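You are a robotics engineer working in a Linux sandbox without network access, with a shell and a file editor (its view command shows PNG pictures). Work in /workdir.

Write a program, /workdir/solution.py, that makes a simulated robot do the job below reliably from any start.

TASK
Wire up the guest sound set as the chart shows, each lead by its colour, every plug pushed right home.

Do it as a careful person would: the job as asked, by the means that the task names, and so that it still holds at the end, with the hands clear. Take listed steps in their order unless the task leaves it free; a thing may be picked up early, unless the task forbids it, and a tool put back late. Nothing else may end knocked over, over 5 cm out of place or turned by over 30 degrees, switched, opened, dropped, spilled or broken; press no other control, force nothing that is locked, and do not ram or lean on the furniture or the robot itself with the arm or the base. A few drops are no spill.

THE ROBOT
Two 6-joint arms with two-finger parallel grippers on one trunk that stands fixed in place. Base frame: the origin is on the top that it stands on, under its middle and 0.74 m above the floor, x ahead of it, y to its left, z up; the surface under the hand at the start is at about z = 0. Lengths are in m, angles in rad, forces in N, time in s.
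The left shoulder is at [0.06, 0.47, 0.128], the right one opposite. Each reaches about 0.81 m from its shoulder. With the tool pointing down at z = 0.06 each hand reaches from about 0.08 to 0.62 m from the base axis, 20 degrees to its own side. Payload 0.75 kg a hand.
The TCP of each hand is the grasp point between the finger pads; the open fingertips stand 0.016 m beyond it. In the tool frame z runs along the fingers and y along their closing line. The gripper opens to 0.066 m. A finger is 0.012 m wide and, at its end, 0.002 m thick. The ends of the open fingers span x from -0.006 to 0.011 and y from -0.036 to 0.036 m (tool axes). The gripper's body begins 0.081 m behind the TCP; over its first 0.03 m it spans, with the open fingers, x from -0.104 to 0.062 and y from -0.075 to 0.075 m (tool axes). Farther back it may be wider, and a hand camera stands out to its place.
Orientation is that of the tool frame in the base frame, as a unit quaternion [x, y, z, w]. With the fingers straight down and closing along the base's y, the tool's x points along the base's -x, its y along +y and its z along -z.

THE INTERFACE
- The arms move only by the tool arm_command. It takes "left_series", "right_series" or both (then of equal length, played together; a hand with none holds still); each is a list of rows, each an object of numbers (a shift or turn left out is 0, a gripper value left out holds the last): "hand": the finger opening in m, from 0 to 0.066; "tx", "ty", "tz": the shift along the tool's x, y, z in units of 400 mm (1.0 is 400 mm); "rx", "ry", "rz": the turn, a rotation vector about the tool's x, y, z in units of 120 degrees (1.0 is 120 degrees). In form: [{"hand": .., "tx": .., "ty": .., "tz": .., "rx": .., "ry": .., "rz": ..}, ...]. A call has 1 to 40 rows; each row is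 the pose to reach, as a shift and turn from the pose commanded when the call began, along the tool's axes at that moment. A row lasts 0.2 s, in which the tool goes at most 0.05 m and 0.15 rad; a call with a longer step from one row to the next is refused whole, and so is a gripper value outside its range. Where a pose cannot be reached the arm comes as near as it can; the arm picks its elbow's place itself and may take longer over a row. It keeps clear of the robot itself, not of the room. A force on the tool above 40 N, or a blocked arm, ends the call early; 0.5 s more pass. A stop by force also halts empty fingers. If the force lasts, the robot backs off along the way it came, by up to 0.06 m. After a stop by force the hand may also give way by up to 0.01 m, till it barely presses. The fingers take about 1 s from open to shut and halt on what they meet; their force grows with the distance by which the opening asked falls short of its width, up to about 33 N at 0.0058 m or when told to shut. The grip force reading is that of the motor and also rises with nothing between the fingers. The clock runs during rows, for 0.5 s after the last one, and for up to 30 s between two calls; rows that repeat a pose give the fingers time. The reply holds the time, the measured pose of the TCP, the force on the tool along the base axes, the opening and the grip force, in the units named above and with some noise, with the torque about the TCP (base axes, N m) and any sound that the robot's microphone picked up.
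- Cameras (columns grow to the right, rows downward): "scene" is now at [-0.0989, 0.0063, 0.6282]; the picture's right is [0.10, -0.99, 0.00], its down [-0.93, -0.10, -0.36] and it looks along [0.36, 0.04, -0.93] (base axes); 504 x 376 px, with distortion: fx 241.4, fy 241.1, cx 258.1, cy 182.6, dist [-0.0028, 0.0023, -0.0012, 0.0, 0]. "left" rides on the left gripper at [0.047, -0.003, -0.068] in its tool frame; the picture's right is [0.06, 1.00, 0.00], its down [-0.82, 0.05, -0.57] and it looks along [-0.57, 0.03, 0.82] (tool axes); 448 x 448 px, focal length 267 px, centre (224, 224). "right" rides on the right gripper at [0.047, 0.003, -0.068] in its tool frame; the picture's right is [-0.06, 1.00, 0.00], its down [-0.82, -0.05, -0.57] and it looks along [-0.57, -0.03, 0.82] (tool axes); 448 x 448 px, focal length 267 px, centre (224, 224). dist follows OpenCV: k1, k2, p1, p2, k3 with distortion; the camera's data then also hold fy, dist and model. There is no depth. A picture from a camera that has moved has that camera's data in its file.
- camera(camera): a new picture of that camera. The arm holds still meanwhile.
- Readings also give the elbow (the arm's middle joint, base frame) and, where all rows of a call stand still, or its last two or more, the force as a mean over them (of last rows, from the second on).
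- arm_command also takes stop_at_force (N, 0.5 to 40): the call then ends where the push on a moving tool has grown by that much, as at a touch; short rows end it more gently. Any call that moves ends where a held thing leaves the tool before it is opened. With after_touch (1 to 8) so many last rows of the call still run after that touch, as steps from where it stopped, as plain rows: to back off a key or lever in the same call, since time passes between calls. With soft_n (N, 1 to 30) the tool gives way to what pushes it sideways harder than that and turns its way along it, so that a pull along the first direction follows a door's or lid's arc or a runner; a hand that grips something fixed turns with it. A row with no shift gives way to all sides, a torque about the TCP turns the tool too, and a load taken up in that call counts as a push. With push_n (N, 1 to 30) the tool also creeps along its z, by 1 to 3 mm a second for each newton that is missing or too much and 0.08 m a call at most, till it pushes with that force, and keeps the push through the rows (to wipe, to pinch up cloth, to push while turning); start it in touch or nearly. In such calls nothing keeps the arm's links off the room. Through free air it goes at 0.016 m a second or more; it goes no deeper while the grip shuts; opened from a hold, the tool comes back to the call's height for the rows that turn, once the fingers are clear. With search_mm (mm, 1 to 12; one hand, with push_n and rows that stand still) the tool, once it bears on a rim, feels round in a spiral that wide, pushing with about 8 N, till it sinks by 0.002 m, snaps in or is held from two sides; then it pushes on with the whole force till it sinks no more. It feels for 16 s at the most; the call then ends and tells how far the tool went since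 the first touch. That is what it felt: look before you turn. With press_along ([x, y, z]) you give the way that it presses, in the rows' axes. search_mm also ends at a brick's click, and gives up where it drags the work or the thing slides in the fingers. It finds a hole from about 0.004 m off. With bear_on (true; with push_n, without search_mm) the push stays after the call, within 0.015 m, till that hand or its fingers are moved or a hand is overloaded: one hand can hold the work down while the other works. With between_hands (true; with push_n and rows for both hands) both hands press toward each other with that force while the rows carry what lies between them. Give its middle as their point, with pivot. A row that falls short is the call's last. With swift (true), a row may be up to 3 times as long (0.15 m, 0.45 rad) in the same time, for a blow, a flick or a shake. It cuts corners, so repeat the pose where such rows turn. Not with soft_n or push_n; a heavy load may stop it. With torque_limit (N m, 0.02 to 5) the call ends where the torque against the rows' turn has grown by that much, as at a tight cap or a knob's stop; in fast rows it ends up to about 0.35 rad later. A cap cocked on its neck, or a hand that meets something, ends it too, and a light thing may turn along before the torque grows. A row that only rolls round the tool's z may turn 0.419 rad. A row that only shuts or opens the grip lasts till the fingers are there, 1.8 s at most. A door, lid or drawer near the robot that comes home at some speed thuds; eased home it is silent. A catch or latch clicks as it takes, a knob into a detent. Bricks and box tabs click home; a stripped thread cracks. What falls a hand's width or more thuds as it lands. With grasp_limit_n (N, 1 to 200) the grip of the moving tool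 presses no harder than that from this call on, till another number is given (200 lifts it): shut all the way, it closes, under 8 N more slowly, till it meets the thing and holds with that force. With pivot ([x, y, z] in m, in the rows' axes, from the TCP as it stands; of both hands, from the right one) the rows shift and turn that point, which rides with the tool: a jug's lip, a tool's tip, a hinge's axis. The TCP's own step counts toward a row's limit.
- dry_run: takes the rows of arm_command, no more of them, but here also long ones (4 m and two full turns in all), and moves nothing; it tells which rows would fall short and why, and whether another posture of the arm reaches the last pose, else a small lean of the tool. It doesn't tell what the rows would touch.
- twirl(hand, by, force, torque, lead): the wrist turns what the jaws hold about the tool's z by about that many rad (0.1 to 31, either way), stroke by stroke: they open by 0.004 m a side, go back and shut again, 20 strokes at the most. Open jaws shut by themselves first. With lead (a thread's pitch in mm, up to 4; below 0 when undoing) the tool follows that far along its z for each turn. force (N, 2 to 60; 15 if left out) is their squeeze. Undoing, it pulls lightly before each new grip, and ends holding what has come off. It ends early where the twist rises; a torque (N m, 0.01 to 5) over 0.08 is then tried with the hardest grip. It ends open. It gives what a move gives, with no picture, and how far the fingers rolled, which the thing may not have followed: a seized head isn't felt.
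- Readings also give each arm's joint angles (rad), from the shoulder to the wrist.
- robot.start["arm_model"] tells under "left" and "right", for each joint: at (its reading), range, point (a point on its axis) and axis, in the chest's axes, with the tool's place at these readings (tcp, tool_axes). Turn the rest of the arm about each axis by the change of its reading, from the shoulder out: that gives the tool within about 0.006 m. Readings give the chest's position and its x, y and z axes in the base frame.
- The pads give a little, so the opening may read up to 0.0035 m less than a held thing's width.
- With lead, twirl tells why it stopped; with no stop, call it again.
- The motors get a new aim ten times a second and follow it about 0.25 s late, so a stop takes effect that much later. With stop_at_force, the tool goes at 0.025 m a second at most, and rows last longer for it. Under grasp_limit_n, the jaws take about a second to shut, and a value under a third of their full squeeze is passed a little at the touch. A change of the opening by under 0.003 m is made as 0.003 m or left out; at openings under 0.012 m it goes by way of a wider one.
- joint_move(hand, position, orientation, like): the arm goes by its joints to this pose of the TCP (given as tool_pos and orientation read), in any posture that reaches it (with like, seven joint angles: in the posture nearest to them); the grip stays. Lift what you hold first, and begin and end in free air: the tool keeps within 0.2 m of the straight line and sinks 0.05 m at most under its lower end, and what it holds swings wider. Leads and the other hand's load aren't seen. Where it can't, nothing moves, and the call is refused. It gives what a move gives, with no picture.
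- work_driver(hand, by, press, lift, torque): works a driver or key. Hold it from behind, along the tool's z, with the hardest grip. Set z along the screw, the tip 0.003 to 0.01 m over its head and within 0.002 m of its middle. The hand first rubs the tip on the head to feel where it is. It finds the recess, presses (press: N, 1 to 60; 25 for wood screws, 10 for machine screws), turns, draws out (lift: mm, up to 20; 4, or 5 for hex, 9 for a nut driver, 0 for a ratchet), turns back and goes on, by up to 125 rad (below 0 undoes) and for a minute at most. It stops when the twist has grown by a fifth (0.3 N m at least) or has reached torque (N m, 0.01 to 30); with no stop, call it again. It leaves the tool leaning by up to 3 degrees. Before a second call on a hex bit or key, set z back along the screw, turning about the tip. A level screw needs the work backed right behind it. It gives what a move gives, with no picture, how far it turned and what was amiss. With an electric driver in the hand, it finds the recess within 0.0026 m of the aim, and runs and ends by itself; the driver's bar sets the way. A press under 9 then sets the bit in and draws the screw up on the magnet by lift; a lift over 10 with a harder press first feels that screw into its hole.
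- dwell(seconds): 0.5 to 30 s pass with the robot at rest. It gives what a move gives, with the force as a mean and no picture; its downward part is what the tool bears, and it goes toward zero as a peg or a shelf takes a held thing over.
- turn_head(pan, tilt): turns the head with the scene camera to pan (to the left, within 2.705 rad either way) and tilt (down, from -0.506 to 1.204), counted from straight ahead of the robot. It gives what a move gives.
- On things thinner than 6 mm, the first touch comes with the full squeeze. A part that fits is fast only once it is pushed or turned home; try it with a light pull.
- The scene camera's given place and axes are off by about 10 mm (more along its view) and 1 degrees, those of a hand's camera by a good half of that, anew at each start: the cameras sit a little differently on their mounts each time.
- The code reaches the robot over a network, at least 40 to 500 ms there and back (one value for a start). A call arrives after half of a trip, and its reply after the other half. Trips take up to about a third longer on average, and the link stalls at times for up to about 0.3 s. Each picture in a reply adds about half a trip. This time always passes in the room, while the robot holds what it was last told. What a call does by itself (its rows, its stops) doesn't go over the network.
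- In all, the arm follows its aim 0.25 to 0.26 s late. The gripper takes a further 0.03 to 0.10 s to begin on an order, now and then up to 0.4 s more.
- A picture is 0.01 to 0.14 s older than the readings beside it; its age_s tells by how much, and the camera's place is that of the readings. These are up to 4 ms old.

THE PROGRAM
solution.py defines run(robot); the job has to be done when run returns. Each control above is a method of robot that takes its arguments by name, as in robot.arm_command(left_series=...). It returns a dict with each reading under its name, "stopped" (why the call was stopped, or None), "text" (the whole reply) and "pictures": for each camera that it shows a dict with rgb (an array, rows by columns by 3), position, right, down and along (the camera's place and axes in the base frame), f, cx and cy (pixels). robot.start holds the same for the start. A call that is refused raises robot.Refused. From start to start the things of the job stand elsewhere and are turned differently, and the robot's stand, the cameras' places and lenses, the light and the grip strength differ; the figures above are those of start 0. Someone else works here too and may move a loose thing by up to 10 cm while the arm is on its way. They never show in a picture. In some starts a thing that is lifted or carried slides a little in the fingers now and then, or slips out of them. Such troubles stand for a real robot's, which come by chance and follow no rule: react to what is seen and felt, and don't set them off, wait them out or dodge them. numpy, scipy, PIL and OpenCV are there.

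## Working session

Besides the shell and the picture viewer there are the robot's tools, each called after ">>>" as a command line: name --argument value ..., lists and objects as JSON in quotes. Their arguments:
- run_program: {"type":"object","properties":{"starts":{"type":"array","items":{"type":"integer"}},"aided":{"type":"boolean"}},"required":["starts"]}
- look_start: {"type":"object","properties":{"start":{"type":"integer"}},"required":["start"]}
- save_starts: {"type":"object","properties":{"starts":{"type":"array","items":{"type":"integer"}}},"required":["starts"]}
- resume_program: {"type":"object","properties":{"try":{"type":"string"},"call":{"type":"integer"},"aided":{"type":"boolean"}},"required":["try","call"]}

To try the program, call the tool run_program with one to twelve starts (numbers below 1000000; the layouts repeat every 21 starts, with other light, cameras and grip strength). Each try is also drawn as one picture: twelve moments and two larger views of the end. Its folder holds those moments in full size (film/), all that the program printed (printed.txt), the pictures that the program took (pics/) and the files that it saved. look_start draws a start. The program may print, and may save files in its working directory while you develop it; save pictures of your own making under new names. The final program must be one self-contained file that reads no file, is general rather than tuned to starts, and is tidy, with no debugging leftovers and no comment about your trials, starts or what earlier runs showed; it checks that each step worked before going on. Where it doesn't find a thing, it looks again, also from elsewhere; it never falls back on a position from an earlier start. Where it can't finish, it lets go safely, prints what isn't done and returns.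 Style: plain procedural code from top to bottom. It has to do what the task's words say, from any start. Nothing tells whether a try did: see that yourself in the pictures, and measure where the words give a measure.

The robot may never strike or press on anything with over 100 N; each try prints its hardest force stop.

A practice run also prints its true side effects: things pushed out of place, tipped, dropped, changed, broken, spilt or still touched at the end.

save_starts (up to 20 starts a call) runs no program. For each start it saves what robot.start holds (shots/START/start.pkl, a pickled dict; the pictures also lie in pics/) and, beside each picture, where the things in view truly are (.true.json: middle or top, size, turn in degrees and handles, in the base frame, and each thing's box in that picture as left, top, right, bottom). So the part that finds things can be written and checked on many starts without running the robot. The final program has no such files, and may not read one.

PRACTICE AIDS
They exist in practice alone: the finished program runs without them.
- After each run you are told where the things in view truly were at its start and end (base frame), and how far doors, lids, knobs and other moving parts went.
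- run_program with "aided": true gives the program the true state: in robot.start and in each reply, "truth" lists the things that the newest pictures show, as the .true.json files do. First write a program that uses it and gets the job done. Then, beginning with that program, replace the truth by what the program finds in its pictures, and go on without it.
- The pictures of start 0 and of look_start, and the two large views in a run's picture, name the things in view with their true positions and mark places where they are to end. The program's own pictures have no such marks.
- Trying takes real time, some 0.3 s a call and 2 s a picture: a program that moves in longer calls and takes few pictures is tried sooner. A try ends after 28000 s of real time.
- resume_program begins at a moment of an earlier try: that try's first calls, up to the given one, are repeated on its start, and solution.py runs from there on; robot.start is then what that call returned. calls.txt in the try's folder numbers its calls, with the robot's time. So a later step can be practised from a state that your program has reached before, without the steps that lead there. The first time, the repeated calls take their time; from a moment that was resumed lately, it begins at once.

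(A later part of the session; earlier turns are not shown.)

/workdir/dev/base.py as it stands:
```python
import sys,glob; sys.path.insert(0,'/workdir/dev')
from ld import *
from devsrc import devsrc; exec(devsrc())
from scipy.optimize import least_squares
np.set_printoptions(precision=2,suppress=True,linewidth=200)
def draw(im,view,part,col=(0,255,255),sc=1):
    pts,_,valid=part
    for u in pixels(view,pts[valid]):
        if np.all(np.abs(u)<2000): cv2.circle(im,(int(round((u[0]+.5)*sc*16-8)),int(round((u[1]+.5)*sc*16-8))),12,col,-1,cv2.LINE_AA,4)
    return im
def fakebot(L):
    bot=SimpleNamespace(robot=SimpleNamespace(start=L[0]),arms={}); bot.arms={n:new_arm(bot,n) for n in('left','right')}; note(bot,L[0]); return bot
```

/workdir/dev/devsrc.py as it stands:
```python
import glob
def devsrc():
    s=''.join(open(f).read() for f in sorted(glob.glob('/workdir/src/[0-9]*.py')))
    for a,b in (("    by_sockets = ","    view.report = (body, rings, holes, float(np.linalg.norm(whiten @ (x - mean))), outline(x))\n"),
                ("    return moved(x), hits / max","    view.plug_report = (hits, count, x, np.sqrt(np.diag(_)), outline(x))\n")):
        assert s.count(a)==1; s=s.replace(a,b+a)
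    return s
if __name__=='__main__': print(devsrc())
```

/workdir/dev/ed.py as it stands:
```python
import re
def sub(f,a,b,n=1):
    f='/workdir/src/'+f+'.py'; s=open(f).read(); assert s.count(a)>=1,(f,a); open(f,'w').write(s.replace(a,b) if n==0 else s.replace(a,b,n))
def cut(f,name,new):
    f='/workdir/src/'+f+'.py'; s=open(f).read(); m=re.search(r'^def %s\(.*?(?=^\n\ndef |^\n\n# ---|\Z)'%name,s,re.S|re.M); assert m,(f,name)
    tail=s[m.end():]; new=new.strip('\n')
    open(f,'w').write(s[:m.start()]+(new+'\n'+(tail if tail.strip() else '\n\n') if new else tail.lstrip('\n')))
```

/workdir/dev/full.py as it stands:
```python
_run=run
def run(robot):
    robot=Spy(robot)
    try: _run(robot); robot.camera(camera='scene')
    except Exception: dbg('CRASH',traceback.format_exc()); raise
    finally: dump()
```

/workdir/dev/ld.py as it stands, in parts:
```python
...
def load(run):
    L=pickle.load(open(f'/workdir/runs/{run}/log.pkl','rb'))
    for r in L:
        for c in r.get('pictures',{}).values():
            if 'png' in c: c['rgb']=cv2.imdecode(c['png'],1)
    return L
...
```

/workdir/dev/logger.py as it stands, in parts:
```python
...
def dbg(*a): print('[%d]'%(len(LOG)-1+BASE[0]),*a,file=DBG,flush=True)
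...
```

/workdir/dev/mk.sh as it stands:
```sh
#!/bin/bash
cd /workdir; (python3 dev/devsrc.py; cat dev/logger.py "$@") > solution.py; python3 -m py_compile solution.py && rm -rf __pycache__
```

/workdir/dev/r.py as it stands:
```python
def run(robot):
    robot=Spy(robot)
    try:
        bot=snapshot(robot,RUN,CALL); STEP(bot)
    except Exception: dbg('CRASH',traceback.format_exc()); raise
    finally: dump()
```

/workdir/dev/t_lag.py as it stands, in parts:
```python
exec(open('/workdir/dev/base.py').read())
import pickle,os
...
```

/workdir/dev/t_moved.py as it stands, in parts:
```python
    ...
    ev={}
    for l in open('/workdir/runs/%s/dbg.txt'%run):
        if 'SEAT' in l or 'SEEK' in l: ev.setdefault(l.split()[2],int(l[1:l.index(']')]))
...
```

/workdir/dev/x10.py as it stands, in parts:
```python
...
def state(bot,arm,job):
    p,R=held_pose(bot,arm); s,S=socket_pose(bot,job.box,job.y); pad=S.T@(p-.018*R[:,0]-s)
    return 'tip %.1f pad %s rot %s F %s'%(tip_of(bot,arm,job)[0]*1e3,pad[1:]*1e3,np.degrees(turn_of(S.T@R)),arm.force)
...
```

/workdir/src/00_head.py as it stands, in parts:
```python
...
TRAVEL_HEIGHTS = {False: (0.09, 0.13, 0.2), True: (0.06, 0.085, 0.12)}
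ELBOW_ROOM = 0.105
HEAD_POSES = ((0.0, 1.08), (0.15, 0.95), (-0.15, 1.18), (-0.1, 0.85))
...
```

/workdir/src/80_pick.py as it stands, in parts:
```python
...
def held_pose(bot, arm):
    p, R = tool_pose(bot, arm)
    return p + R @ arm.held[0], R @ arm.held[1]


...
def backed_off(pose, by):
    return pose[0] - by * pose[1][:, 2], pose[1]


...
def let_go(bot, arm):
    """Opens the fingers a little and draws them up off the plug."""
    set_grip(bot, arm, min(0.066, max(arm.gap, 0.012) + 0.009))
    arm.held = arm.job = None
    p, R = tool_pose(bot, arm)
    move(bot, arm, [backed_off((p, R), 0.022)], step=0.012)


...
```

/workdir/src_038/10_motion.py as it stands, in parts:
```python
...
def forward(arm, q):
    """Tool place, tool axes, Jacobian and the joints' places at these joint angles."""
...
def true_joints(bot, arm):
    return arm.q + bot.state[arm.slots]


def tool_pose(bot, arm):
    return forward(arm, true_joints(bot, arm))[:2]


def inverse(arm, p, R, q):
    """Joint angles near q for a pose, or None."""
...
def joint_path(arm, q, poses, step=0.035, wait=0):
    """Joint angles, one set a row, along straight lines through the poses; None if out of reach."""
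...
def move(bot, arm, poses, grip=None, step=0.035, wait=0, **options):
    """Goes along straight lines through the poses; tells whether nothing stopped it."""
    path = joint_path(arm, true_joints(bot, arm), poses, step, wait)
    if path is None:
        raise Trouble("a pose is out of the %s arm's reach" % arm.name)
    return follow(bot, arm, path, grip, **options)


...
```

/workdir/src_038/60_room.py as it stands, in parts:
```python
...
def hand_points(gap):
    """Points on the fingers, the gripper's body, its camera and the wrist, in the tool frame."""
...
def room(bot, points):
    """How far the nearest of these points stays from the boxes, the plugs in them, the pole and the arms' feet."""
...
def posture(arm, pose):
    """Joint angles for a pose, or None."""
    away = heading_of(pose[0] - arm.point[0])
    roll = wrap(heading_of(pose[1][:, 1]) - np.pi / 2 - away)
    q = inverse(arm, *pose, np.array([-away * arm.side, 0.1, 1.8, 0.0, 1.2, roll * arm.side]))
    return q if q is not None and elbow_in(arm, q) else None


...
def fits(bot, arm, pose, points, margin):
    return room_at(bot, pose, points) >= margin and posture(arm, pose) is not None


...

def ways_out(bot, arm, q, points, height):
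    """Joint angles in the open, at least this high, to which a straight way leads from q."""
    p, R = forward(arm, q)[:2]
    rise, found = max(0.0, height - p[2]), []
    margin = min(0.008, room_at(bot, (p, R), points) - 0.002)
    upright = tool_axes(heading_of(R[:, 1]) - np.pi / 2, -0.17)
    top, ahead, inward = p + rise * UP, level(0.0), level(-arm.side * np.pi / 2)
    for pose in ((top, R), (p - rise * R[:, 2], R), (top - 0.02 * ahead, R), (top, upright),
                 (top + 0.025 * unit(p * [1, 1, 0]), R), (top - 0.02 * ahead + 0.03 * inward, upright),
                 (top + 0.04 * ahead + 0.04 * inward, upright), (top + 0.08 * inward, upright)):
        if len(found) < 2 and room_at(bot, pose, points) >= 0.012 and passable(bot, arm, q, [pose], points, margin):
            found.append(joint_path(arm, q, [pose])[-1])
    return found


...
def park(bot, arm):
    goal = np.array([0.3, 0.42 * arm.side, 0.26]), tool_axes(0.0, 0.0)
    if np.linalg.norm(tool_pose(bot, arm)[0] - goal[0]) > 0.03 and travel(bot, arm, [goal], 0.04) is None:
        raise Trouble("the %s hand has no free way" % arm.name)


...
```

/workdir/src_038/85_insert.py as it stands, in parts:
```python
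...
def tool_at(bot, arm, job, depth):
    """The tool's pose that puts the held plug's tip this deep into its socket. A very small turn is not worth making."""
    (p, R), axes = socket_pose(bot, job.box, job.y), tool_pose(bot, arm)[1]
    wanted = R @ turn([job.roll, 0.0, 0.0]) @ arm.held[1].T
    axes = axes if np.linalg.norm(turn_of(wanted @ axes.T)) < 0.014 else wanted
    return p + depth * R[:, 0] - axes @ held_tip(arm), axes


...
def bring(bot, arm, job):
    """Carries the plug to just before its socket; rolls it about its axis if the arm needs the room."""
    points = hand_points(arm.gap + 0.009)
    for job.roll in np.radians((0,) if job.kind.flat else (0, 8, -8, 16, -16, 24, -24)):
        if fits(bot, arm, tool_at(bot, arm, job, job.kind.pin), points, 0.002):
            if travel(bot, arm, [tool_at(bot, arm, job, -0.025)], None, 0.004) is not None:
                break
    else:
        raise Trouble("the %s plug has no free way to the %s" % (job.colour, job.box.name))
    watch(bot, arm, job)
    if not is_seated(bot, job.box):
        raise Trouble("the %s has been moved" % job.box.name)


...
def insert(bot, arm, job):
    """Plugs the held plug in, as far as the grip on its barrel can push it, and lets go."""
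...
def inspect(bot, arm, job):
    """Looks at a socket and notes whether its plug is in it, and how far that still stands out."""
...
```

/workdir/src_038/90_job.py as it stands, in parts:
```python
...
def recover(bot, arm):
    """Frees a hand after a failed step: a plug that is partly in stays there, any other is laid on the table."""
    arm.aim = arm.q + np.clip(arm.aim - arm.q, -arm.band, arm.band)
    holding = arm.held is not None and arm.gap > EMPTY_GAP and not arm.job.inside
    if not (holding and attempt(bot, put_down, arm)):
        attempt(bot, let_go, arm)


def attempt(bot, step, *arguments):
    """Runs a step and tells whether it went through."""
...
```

```bash
cd /workdir && cat src/40_world.py
```

```text
# ---------------------------------------------------------------- where the hands and the boxes are
# One filter holds each joint's offset from its reading and each box's x, y and heading.

def new_bot(robot):
    bot = SimpleNamespace(robot=robot, jobs=[], overview=None, trouble=None, pushed=False, scene_shift=np.zeros(3),
                          state=np.zeros(12 + 3 * len(BOXES)), cov=np.eye(12 + 3 * len(BOXES)))
    bot.arms = {name: new_arm(bot, name) for name in ("left", "right")}
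    bot.boxes = {name: SimpleNamespace(name=name, seated_at=None, slots=12 + 3 * i + np.arange(3), **sizes)
                 for i, (name, sizes) in enumerate(BOXES.items())}
    note(bot, robot.start)
    for arm in bot.arms.values():
        arm.aim = arm.q
        place = forward(arm, np.array([arm.at[0], 0.2, 1.6, 0.0, 1.3, 1.1]))[2][:3]
        loose = np.diag(np.radians([2.0, 2.0, 2.0, 4.0, 2.5, 3.5]) ** -2)
        bot.cov[np.ix_(arm.slots, arm.slots)] = np.linalg.inv(loose + place.T @ place / 0.009 ** 2)
    return bot


def loosen(bot, slots, spread):
    bot.cov[slots, slots] += np.square(spread)


def set_box(bot, box, place, spread):
    bot.state[box.slots] = place
    bot.cov[box.slots, :] = bot.cov[:, box.slots] = 0.0
    loosen(bot, box.slots, spread)


def box_pose(place):
    return np.array([place[0], place[1], 0.0]), turn(UP * place[2])


def socket_pose(bot, box, y):
    p, R = box_pose(bot.state[box.slots])
    return p + R @ [0.0, y, SOCKET_HEIGHT], R


def camera_pose(arm, q):
    p, R = forward(arm, q)[:2]
    return p + R @ arm.mount[0], R @ arm.mount[1]


def hand_view(bot, arm, picture):
    view = make_view(picture)
    view.q, view.wood, view.hidden = arm.q, arm.wood, finger_mask(view, arm.mount, arm.gap)
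    view.p, view.R = camera_pose(arm, true_joints(bot, arm))
    swing = 0.0 if arm.seen_at is None else np.abs(arm.q - arm.seen_at).max()
    loosen(bot, arm.slots, 0.0007 + 0.004 * min(1.0, swing / 0.4))
    arm.seen_at = arm.q
    return view


def look(bot, arm):
    return hand_view(bot, arm, bot.robot.camera(camera=arm.name)["pictures"][arm.name])


def box_outline(box, R, t, plugged=()):
    """Silhouette, socket rings and socket holes of a box whose frame is R, t in the camera's frame."""
    rings, holes = [], []
    for _, y, kind in box.sockets:
        centre, (wide, high) = t + R @ [0.0, y, SOCKET_HEIGHT], KINDS[kind].hole
        rings.append(circle(centre, R[:, 1], R[:, 2], box.ring, 28))
        if KINDS[kind].flat:
            for a, b, count in ((wide * R[:, 1], high * R[:, 2], 6), (0.7 * high * R[:, 2], wide * R[:, 1], 2)):
                holes += [straight_edge(centre + s * b - 0.85 * a, centre + s * b + 0.85 * a, s * b, count) for s in (1, -1)]
        else:
            holes.append(circle(centre, R[:, 1], R[:, 2], wide, 12))
    body = rounded_box(R, t, [0.0, -box.width / 2, 0.0], [BOX_DEPTH, box.width / 2, box.height], BOX_ROUNDING,
                       (12, int(box.width / 0.006), 10))
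    parts = [body, joined(rings), joined(holes)]
    for job in plugged:
        centre = t + R @ [0.0, job.y, SOCKET_HEIGHT]
        parts = [clear_of(part, centre, centre - 0.04 * R[:, 0], job.kind.across[0] + 0.001) for part in parts]
    return parts


def see_box(bot, arm, view, box, draws=3000):
    """Fits a box to a hand's picture and, if it fits, takes that into the filter."""
    slots = np.r_[arm.slots, box.slots]
    mean, cov = bot.state[slots], bot.cov[np.ix_(slots, slots)]
    whiten = np.linalg.inv(np.linalg.cholesky(cov))

    def outline(x):
        (eye, axes), (p, R) = camera_pose(arm, view.q + x[:6]), box_pose(x[6:])
        return box_outline(box, axes.T @ R, axes.T @ (p - eye), [job for job in bot.jobs if job.inside and job.box is box])

    light = view.smooth.mean(2)
    groups = [(view.smooth, False, 9, 1.0), (light, True, 5, 0.5), (-light, True, 8, 0.7)]
    found = [fit_outline(view, outline, groups, start, lambda x: whiten @ (x - mean), (5, 4, 3, 2, 2), view.hidden)
             for start in search_outline(view, edge_grain(np.sqrt(view.smooth), view.hidden), outline, mean, cov, draws)]
    x, after, (body, rings, holes) = max(found, key=lambda fit: sum(2 * hits - count for hits, count in fit[2]))
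    by_sockets = body[0] >= 0.6 * body[1] - 6 and rings[0] + holes[0] >= max(7, 0.55 * (rings[1] + holes[1]))
    if not by_sockets and body[0] < max(45, 0.82 * body[1]):
        return False
    gain = bot.cov[:, slots] @ whiten.T @ whiten
    bot.state = bot.state + gain @ (x - mean)
    bot.cov = bot.cov + gain @ (after - cov) @ gain.T
    view.p, view.R = camera_pose(arm, view.q + x[:6])
    return True
```

```bash
cd /workdir && cat > /tmp/s.py <<'EOF'
exec(open('/workdir/dev/base.py').read())
for run in ('041_start9330','041_start8322'):
    L=load(run); txt=open('runs/%s/dbg.txt'%run).read()
    import re
    i=txt.index('CONNECT blue audio'); n0=int(re.search(r'\[(\d+)\]   THRUST True',txt[i:])[1])
    for n in (n0-10,n0,n0+1,n0+2,n0+3):
        bot=[r for r in L if r.get('n')==n][0]['bot']; arm=bot.arms['right']; p,R=tool_pose(bot,arm)
        print(run,n,'q',arm.q,'off',np.degrees(bot.state[arm.slots]),p*1000,np.linalg.norm(p-arm.point[0]))
    print(arm.range.T)
    J=forward(arm,true_joints(bot,arm))[2]; print(np.linalg.svd(J)[1])
    for by in (.005,.01,.015,.022): print(by,inverse(arm,*backed_off((p,R),by),true_joints(bot,arm)))
    print([ (j.colour,getattr(j,'roll',None)) for j in bot.jobs])
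EOF
python3 /tmp/s.py
```

```text
041_start9330 410 q [ 1.22  1.15  0.29 -0.23  1.67  1.2 ] off [-0.46 -0.79  0.85  2.07 -1.97 -0.93] [309.08  83.02  39.69] 0.6079130802841629
041_start9330 420 q [ 1.2   1.13  0.34 -0.22  1.62  1.18] off [-0.46 -0.79  0.85  2.07 -1.97 -0.93] [322.1   82.49  38.71] 0.6129540419266082
041_start9330 421 q [ 1.2   1.13  0.34 -0.22  1.62  1.18] off [-0.46 -0.79  0.85  2.07 -1.97 -0.93] [322.51  83.51  39.71] 0.6139790397245676
041_start9330 422 q [ 1.2   1.12  0.39 -0.22  1.59  1.18] off [-0.46 -0.79  0.85  2.07 -1.97 -0.93] [321.36  82.3   31.16] 0.6130183049327349
041_start9330 423 q [ 1.21  1.13  0.33 -0.23  1.65  1.18] off [-0.46 -0.79  0.85  2.07 -1.97 -0.93] [315.67  81.26  42.15] 0.6088888435848492
[[-3.05 -1.82  0.03 -3.05 -1.83 -3.05]
 [ 3.05  1.22  3.11  3.05  2.2   3.05]]
[1.84 1.49 1.01 0.41 0.39 0.02]
0.005 [ 1.2   1.12  0.32 -0.19  1.64  1.16]
0.01 [ 1.2   1.14  0.28 -0.19  1.67  1.15]
0.015 None
0.022 None
[('yellow', np.float64(0.0)), ('red', np.float64(0.0)), ('red', np.float64(0.0)), ('yellow', np.float64(0.0)), ('purple', np.float64(0.0)), ('blue', np.float64(0.0)), ('blue', np.float64(0.0)), ('purple', None)]
041_start8322 426 q [ 1.24  1.    0.59 -0.24  1.51  1.25] off [-0.47 -0.91  1.05  1.88 -2.06 -1.47] [298.48  80.48  43.86] 0.6010077319950354
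041_start8322 436 q [ 1.21  1.09  0.43 -0.25  1.58  1.2 ] off [-0.47 -0.91  1.05  1.88 -2.06 -1.47] [318.16  81.21  41.3 ] 0.6098984042117561
041_start8322 437 q [ 1.22  1.09  0.41 -0.26  1.59  1.2 ] off [-0.47 -0.91  1.05  1.88 -2.06 -1.47] [317.33  81.34  43.18] 0.6095488360939317
041_start8322 438 q [ 1.23  1.1   0.34 -0.26  1.67  1.2 ] off [-0.47 -0.91  1.05  1.88 -2.06 -1.47] [311.66  80.88  59.43] 0.6059867057288721
041_start8322 439 q [ 1.21  0.78  0.81 -0.1   1.37  1.24] off [-0.47 -0.91  1.05  1.88 -2.06 -1.47] [284.98  77.85 102.64] 0.5926805823600505
[[-3.05 -1.82  0.03 -3.05 -1.83 -3.05]
 [ 3.05  1.22  3.11  3.05  2.2   3.05]]
[1.84 1.47 1.05 0.39 0.35 0.08]
0.005 [ 1.2   0.76  0.83 -0.07  1.35  1.22]
0.01 [ 1.2   0.75  0.82 -0.07  1.36  1.22]
0.015 [ 1.2   0.74  0.81 -0.07  1.37  1.22]
0.022 [ 1.21  0.74  0.81 -0.07  1.39  1.22]
[('yellow', np.float64(0.0)), ('red', np.float64(0.0)), ('red', np.float64(0.0)), ('yellow', np.float64(0.0)), ('purple', np.float64(0.0)), ('blue', np.float64(0.0052819104952739355)), ('blue', np.float64(0.0)), ('purple', None)]
```

```bash
cd /workdir && cat > /tmp/s2.py <<'EOF'
exec(open('/workdir/dev/base.py').read())
import re,os
from multiprocessing import Pool
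def one(d):
    run=os.path.basename(d); L=load(run); txt=open(d+'/dbg.txt').read().split('\n')
    ev=[(int(m[1]),m[2]) for l in txt if (m:=re.match(r'\[(\d+)\] (CONNECT \w+ \w+|SEAT \w+)',l))]
    low={}
    for r in L[1:]:
        for a in('left','right'):
            q=r.get(a+'_joint angles')
            if q is not None and q[3]<0.7 and r['n']>8:
                e=([x for n,x in ev if n<r['n']] or ['prep'])[-1]; b=r.get('bot'); held=b is not None and b.arms[a].held is not None
                k=(a[0],e[-14:],'H' if held else ''); low[k]=min(low.get(k,9),q[3])
    b=[r['bot'] for r in L if 'bot' in r][-1]
    return int(run.split('start')[1])%21,run[:3],(b.state[b.boxes['audio interface'].slots][:2]*1000).round().tolist(),[' '.join(k)+' %.2f'%v for k,v in low.items()][:5]
if __name__=='__main__':
    ds=sorted(glob.glob('runs/03[3468]_start*')+glob.glob('runs/041_*')); seen=set()
    for r in sorted(Pool(6).map(one,ds)):
        if r[3] or r[0] not in seen: print(*r)
        seen.add(r[0])
EOF
python3 /tmp/s2.py
```

```text
0 033 [327.0, 106.0] ['r ECT blue audio  0.43', 'r ECT blue audio H 0.61']
0 036 [330.0, 101.0] ['r ECT blue audio  0.42', 'r ECT blue audio H 0.59']
1 033 [327.0, 7.0] []
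2 034 [436.0, 56.0] ['r ECT blue audio H 0.41', 'r ECT blue audio  0.29']
2 036 [436.0, 54.0] ['r ECT blue audio H 0.55', 'r ECT blue audio  0.40']
3 034 [324.0, 59.0] []
4 033 [332.0, 7.0] []
5 033 [374.0, 20.0] []
6 034 [332.0, 112.0] ['r ECT blue audio  0.44', 'r ECT blue audio H 0.53']
6 036 [330.0, 112.0] ['r ECT blue audio  0.41', 'r ECT blue audio H 0.46']
6 041 [332.0, 112.0] ['r ECT blue audio  0.27', 'r ECT blue audio H 0.29', 'r T purple audio  0.27', 'r  yellow jingle  0.27', 'r ONNECT red mic  0.27']
6 041 [333.0, 111.0] ['r ECT blue audio  0.34', 'r ECT blue audio H 0.43']
7 034 [429.0, 11.0] []
8 033 [378.0, -0.0] []
9 033 [372.0, 65.0] []
10 034 [324.0, 16.0] []
11 034 [335.0, 12.0] []
12 033 [325.0, 17.0] []
13 033 [328.0, 7.0] []
14 033 [326.0, 17.0] []
15 034 [328.0, 18.0] []
16 033 [325.0, 7.0] []
17 033 [323.0, 11.0] []
18 033 [328.0, 1.0] []
19 034 [331.0, 19.0] []
```

```bash
cd /workdir && python3 - <<'EOF'
exec(open('/workdir/dev/ed.py').read())
sub('00_head','ELBOW_ROOM = 0.105','ELBOW_ROOM, ELBOW_BEND = 0.105, 0.75')
sub('60_room','''def ways_out(''','''def swung_up(arm, q, by):
    """The tool's pose when the shoulder alone lifts it, which is in reach even for an outstretched arm."""
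    return forward(arm, q + np.eye(6)[1] * by / forward(arm, q)[2][2, 1])[:2]


def ways_out(''')
sub('60_room','''(top + 0.08 * inward, upright)):''','''(top + 0.08 * inward, upright), swung_up(arm, q, rise)):''')
sub('80_pick','''    p, R = tool_pose(bot, arm)
    move(bot, arm, [backed_off((p, R), 0.022)], step=0.012)
''','''    q, above = true_joints(bot, arm), backed_off(tool_pose(bot, arm), 0.022)
    move(bot, arm, [above if joint_path(arm, q, [above], 0.012) else swung_up(arm, q, 0.022)], step=0.012)
''')
sub('85_insert','''rolls it about its axis if the arm needs the room."""
    points = hand_points(arm.gap + 0.009)
    for job.roll in np.radians((0,) if job.kind.flat else (0, 8, -8, 16, -16, 24, -24)):
        if fits(bot, arm, tool_at(bot, arm, job, job.kind.pin), points, 0.002):
''','''rolls it about its axis if the arm needs the room or the reach."""
    points, rolls = hand_points(arm.gap + 0.009), (0,) if job.kind.flat else (0, 8, -8, 16, -16, 24, -24)
    for bend, job.roll in product((ELBOW_BEND, 0.0), np.radians(rolls)):
        home = tool_at(bot, arm, job, job.kind.pin)
        if fits(bot, arm, home, points, 0.002) and posture(arm, home)[2] > bend:
''')
EOF
python3 dev/lint.py
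cat > /tmp/r2.py <<'EOF'
RUN,CALL='041_start9330',420
def go(bot,job):
    for _ in range(3):
        if not attempt(bot, connect, job): recover(bot, job.arm)
        elif job.home: break
def STEP(bot):
    let_go(bot,bot.arms['right']); dbg('Q',bot.arms['right'].q*100,tool_pose(bot,bot.arms['right'])[0]*1e3)
    for j in bot.jobs[6:]: go(bot,j)
    park(bot,bot.arms['right']); bot.robot.camera(camera='scene')
EOF
dev/mk.sh dev/r.py /tmp/r2.py
```

```text
unused top ['run']
attrs never read {None}
lines 1577 longest 128 over130 0
```

>>> resume_program --try "041_start9330" --call 420

```text
start 9330: the program ran to its end; ended at 846 s after 53 calls; force stops 0; side effects: none; picture: runs/042_start9330/film.png
truly, at the start (base frame, m): yellow lead middle [0.228, 0.192, 0.003]; yellow plug middle [0.199, 0.064, 0.006], turned 154.0 degrees; yellow plug middle [0.236, 0.046, 0.006], turned 154.0 degrees; red lead middle [0.256, 0.329, 0.003]; red plug middle [0.253, 0.182, 0.007], turned 178.0 degrees; red plug middle [0.295, 0.181, 0.007], turned 178.0 degrees; blue lead middle [0.232, -0.186, 0.003]; blue plug middle [0.217, -0.035, 0.007], turned -2.0 degrees; blue plug middle [0.259, -0.037, 0.007], turned -2.0 degrees; purple lead middle [0.144, -0.119, 0.003]; purple plug middle [0.108, 0.018, 0.006], turned 6.0 degrees; purple plug middle [0.15, 0.022, 0.006], turned 6.0 degrees; mic preamp middle [0.355, 0.309, 0.037], turned -81.0 degrees; jingle player middle [0.38, 0.435, 0.032], turned -90.0 degrees; field recorder middle [0.361, -0.2, 0.031], turned -91.0 degrees; audio interface middle [0.38, 0.11, 0.039], turned -90.0 degrees
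truly, at the end (base frame, m): yellow lead middle [0.192, 0.302, 0.012]; yellow plug middle [0.318, 0.195, 0.03], turned -90.0 degrees; yellow plug middle [0.318, 0.435, 0.03], turned -90.0 degrees; red lead middle [0.183, 0.214, 0.014]; red plug middle [0.326, 0.14, 0.03], turned -90.0 degrees; red plug middle [0.326, 0.311, 0.03], turned -90.0 degrees; blue lead middle [0.181, 0.003, 0.013]; blue plug middle [0.326, 0.08, 0.03], turned -90.0 degrees; blue plug middle [0.326, -0.075, 0.03], turned -90.0 degrees; purple lead middle [0.188, -0.089, 0.012]; purple plug middle [0.315, 0.025, 0.03], turned -90.0 degrees; purple plug middle [0.315, -0.199, 0.03], turned -90.0 degrees; jingle player middle [0.381, 0.435, 0.032], turned -90.0 degrees; mic preamp middle [0.381, 0.311, 0.037], turned -90.0 degrees; field recorder middle [0.381, -0.199, 0.031], turned -90.0 degrees; audio interface middle [0.381, 0.11, 0.039], turned -90.0 degrees
```

```bash
cd /workdir && grep -v -E "watch|push |back |lying|find|relaxed" runs/042_start9330/dbg.txt | cut -c1-130 | head -30
cat > /tmp/r2.py <<'EOF'
RUN,CALL='041_start9330',379
def STEP(bot):
    arm,job=bot.arms['right'],bot.jobs[6]
    insert(bot,arm,job); dbg('Q',np.degrees(job.roll),arm.q*100); inspect(bot,arm,job)
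    park(bot,bot.arms['right']); bot.robot.camera(camera='scene')
EOF
dev/mk.sh dev/r.py /tmp/r2.py
```

```text
[422] Q [119.7 108.   37.5 -22.3 159.3 117.8] [323.2  86.4  60.6]
[422] CONNECT blue audio interface
[424] see_box audio interface True ((53, 64), (27, 27), (0, 0)) 0.9 [331.4 111.6   0.3]
[424] INSPECT blue audio interface True out -0.1 (66, 66) [] []
[424] CONNECT purple audio interface
[426] see_box audio interface True ((57, 65), (35, 35), (16, 16)) 0.9 [331.2 111.6   0.2]
[426] INSPECT purple audio interface False out 4.5 (0, 44) [] []
[428] see_box field recorder True ((63, 64), (3, 3), (0, 0)) 1.0 [ 331.8 -197.6   -0.2]
[433] SEEK purple audio interface [109.9  32.1   2.6] h86 p0
[433]   grasp firm st -19 gap 24 tilt 15 lean 6 floor 0.3 turn 0 cords 0
[436]   grasp firm st -19 gap 24 tilt 15 lean 6 floor 0.3 turn 0 cords 692
[440]   settled [0.5 0.1 0.4] [2.2 2.3 7.1]
[441]   closed st -18.1 dep 2.1 tilt 15.0 yaw 0.0 roll 0.0 gap 16.9
[443]   HELD st -19.0 dep 3.2 tilt 15.4 yaw 0.3 roll 0.5 gap 16.9 True
[466] HEARD snap
[467]   THRUST True
[471] see_box audio interface True ((47, 56), (11, 11), (0, 0)) 0.8 [331.3 111.6   0.2]
[471] INSPECT purple audio interface True out -0.3 (62, 62) [] []
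```

>>> resume_program --try "041_start9330" --call 379

```text
start 9330: the program ran to its end; ended at 718 s after 32 calls; force stops 0; side effects: none; picture: runs/043_start9330/film.png
truly, at the start (base frame, m): yellow lead middle [0.228, 0.192, 0.003]; yellow plug middle [0.199, 0.064, 0.006], turned 154.0 degrees; yellow plug middle [0.236, 0.046, 0.006], turned 154.0 degrees; red lead middle [0.256, 0.329, 0.003]; red plug middle [0.253, 0.182, 0.007], turned 178.0 degrees; red plug middle [0.295, 0.181, 0.007], turned 178.0 degrees; blue lead middle [0.232, -0.186, 0.003]; blue plug middle [0.217, -0.035, 0.007], turned -2.0 degrees; blue plug middle [0.259, -0.037, 0.007], turned -2.0 degrees; purple lead middle [0.144, -0.119, 0.003]; purple plug middle [0.108, 0.018, 0.006], turned 6.0 degrees; purple plug middle [0.15, 0.022, 0.006], turned 6.0 degrees; mic preamp middle [0.355, 0.309, 0.037], turned -81.0 degrees; jingle player middle [0.38, 0.435, 0.032], turned -90.0 degrees; field recorder middle [0.361, -0.2, 0.031], turned -91.0 degrees; audio interface middle [0.38, 0.11, 0.039], turned -90.0 degrees
truly, at the end (base frame, m): yellow lead middle [0.192, 0.302, 0.012]; yellow plug middle [0.318, 0.195, 0.03], turned -90.0 degrees; yellow plug middle [0.318, 0.435, 0.03], turned -90.0 degrees; red lead middle [0.183, 0.214, 0.014]; red plug middle [0.326, 0.14, 0.03], turned -90.0 degrees; red plug middle [0.326, 0.311, 0.03], turned -90.0 degrees; blue lead middle [0.181, -0.003, 0.017]; blue plug middle [0.326, 0.08, 0.03], turned -90.0 degrees; blue plug middle [0.326, -0.075, 0.03], turned -90.0 degrees; purple lead middle [0.132, -0.169, 0.008]; purple plug middle [0.108, 0.014, 0.006], turned -5.0 degrees; purple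 plug middle [0.315, -0.199, 0.03], turned -90.0 degrees; jingle player middle [0.381, 0.435, 0.032], turned -90.0 degrees; mic preamp middle [0.381, 0.311, 0.037], turned -90.0 degrees; field recorder middle [0.381, -0.199, 0.031], turned -90.0 degrees; audio interface middle [0.381, 0.11, 0.039], turned -90.0 degrees
```

```bash
cd /workdir && grep -v "back \[" runs/043_start9330/dbg.txt | cut -c1-150 | head -50
```

```text
[381]   watch tip [-25.5   1.6  -0.1] [ 8.7 -0.5 -0.1] st -20.1 dep 5.0 tilt 12.6 yaw 0.5 roll 0.0 gap 12.6 (34, 34) ((15, 20), (28, 28), (12, 12)) F 
[383]   watch tip [-11.2  -2.9  -1.8] [ 7.4 -0.6 -0. ] st -20.4 dep 4.6 tilt 11.7 yaw 0.5 roll -0.0 gap 12.6 (35, 35) ((13, 18), (15, 19), (12, 12)) F
[385]   watch tip [-7.6  1.   0.7] [ 8.  -0.7 -0.1] st -20.6 dep 4.3 tilt 11.1 yaw 0.5 roll -0.0 gap 12.6 (35, 35) ((15, 19), (21, 26), (6, 6)) F [-2.
[387]   watch tip [-3.9  0.9  0.2] [ 8.  -1.4 -0.1] st -20.8 dep 4.1 tilt 10.4 yaw 0.5 roll -0.0 gap 12.6 (36, 36) ((14, 18), (21, 28), (4, 4)) F [-4.
[388]     push 0 tip [-2.6 -1.3 -2.2] pad [-1.1 -1.9] rot [ 8.   0.3 -0.2] F [-3.  -9.7 -0.9]
[389]     push 1 tip [ 0.6 -2.3 -1.7] pad [-2.1 -1.6] rot [ 8.   0.2 -0.2] F [-4.6 -8.7 -0.7]
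[390]     push 1 tip [ 1.6 -1.4 -0.2] pad [-1.4 -0. ] rot [8.  0.3 0. ] F [-4.9 -9.9 -0.6]
[391]     push 2 tip [ 3.  -0.9  0.9] pad [-1.1  1. ] rot [8.1 0.2 0.3] F [-4.7 -2.5  2.7]
[392]     push 4 tip [ 9.3 -1.1  1.9] pad [-1.2  1.8] rot [ 8.3 -0.2  0.2] F [-5.3 -5.9  0.5]
[393]     push 0 tip [9.2 0.1 3. ] pad [0.1 3.2] rot [ 7.9  0.3 -0. ] F [ -5.5 -11.5   1.1]
[394]     push 3 tip [9.  0.5 2.3] pad [0.5 2.7] rot [ 8.   0.4 -0.1] F [-7.3 -5.8  2.9]
[395]     push 6 tip [9.9 1.1 0.7] pad [0.9 0.8] rot [7.8 0.2 0.3] F [-13.1 -11.7   1.9]
[396]     push 8 tip [10.4  1.2  0.9] pad [0.9 0.9] rot [7.8 0.1 0.3] F [-10.6  -5.5   2.2]
[397]     push 11 tip [13.3  1.7  1.2] pad [1.4 0.8] rot [ 8.  -0.4  0.3] F [-12.9  -3.9   1.6]
[398]     push 10 tip [18.9  0.5  0.8] pad [0.5 0.1] rot [ 8.1 -0.9  0.1] F [-14.3  -8.3  -1.7]
[399]     push 7 tip [18.4  0.7 -0.3] pad [ 0.3 -0.6] rot [ 7.5 -0.3  0.5] F [-11.3  -8.    0.2]
[400]     push 10 tip [18.3  1.4 -0.1] pad [ 0.9 -0.2] rot [ 7.3 -0.1  0.6] F [-15.2  -9.   -0.1]
[401]     push 13 tip [20.   2.   0.2] pad [ 1.5 -0.2] rot [ 7.6 -0.5  0.6] F [-13.2  -0.2   1.7]
[402]     push 14 tip [21.3  1.7 -0.9] pad [ 0.9 -1.4] rot [ 7.4 -0.5  0.9] F [-17.8  -7.5   1.1]
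[403] HEARD snap
[403]     push 16 tip [31.5  1.   0.5] pad [ 0.6 -0.5] rot [ 8.  -1.2  0.6] F [-17.7  -6.7  -3.4]
[404]     push 12 tip [31.7  1.2 -0.7] pad [ 0.8 -1.3] rot [ 7.4 -0.6  0.5] F [-19.6 -15.3  -0.4]
[405]   relaxed [-2.8 -7.5 -3.6] [ 2.  2. -2. -2. -2.  0.] [315.6  79.8  42.2]
[405]   THRUST True
[407] Q 8.0 [118.7  87.8  75.6 -16.2 136.  123. ]
[409] see_box audio interface True ((51, 63), (27, 27), (0, 0)) 1.1 [331.2 111.4   0.2]
[409] INSPECT blue audio interface True out -0.5 (63, 63) [] []
```

```bash
cd /workdir && cat runs/0{28,33,34,36,38,41}_*/dbg.txt | grep -E "TROUBLE|STOP|HEARD" | sed -E 's/^\[[0-9]+\] //; s/(red|blue|yellow|purple)/C/; s/(left|right)/S/g; s/row [0-9]+/row/' | cut -c1-100 | sort | uniq -c | sort -rn | head -30; grep -l -E "not in the fingers|has slid|left the|thud" runs/0{28,33,34,36,38,41}_*/dbg.txt; cp -r src src_044; dev/mk.sh dev/full.py; python3 -c "
import random; random.seed(5)
print([random.randrange(600,40000)*21+l for l in (0,2,6,2,0,1,14,4,11,15,19,9)])"
```

```text
    574 HEARD snap
     55 STOP stopped in row (S hand): the arm was blocked (hand on something outside); the commanded pose is
     53 TROUBLE in survey the S hand has no free way
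     48 TROUBLE in connect the S hand has no free way
     28 TROUBLE in grab no loose C plug lies where one was seen
      7 STOP stopped in row (S hand): the arm was blocked; the commanded pose is now the measuC one
      6 TROUBLE in close_on the fingers missed the C plug
      6 STOP stopped in row (S hand): the held thing S the tool; the commanded pose is now the measuC one
      5 TROUBLE in grab the C plug did not come up
      4 TROUBLE in travel the S arm was stopped on its way
      3 TROUBLE in steer the C plug has slid in the fingers
      2 TROUBLE in grab the C plug is not in the fingers
      2 STOP stopped in row (S hand): the force on the tool passed its limit at 40 N (the readings are from 
      1 TROUBLE in watch the audio interface is not where it was
      1 TROUBLE in seek no loose C plug is to be seen
      1 TROUBLE in connect the C plug is not in the fingers
      1 TROUBLE in connect the C plug cannot be taken squarely
      1 TROUBLE in connect a pose is out of the S arm's reach
      1 STOP stopped in row (S hand): the force on the tool passed its limit at 47 N (the readings are from 
      1 STOP stopped in row (S hand): the force on the tool passed its limit at 46 N (the readings are from 
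      1 STOP stopped in row (S hand): the force on the tool passed its limit at 43 N (the readings are from 
      1 STOP stopped in row (S hand): the force on the tool passed its limit at 41 N (the readings are from 
      1 STOP stopped in row (S hand): the force on the tool changed by as much as was asked; the commanded p
runs/028_start1050/dbg.txt
runs/033_start1211/dbg.txt
runs/034_start1514/dbg.txt
runs/034_start2219/dbg.txt
runs/034_start2437/dbg.txt
runs/036_start5235/dbg.txt
runs/038_start7072/dbg.txt
runs/038_start7231/dbg.txt
runs/041_start10136/dbg.txt
[364140, 506018, 742062, 52502, 653415, 355342, 83972, 228463, 168410, 524280, 658159, 351948]
```

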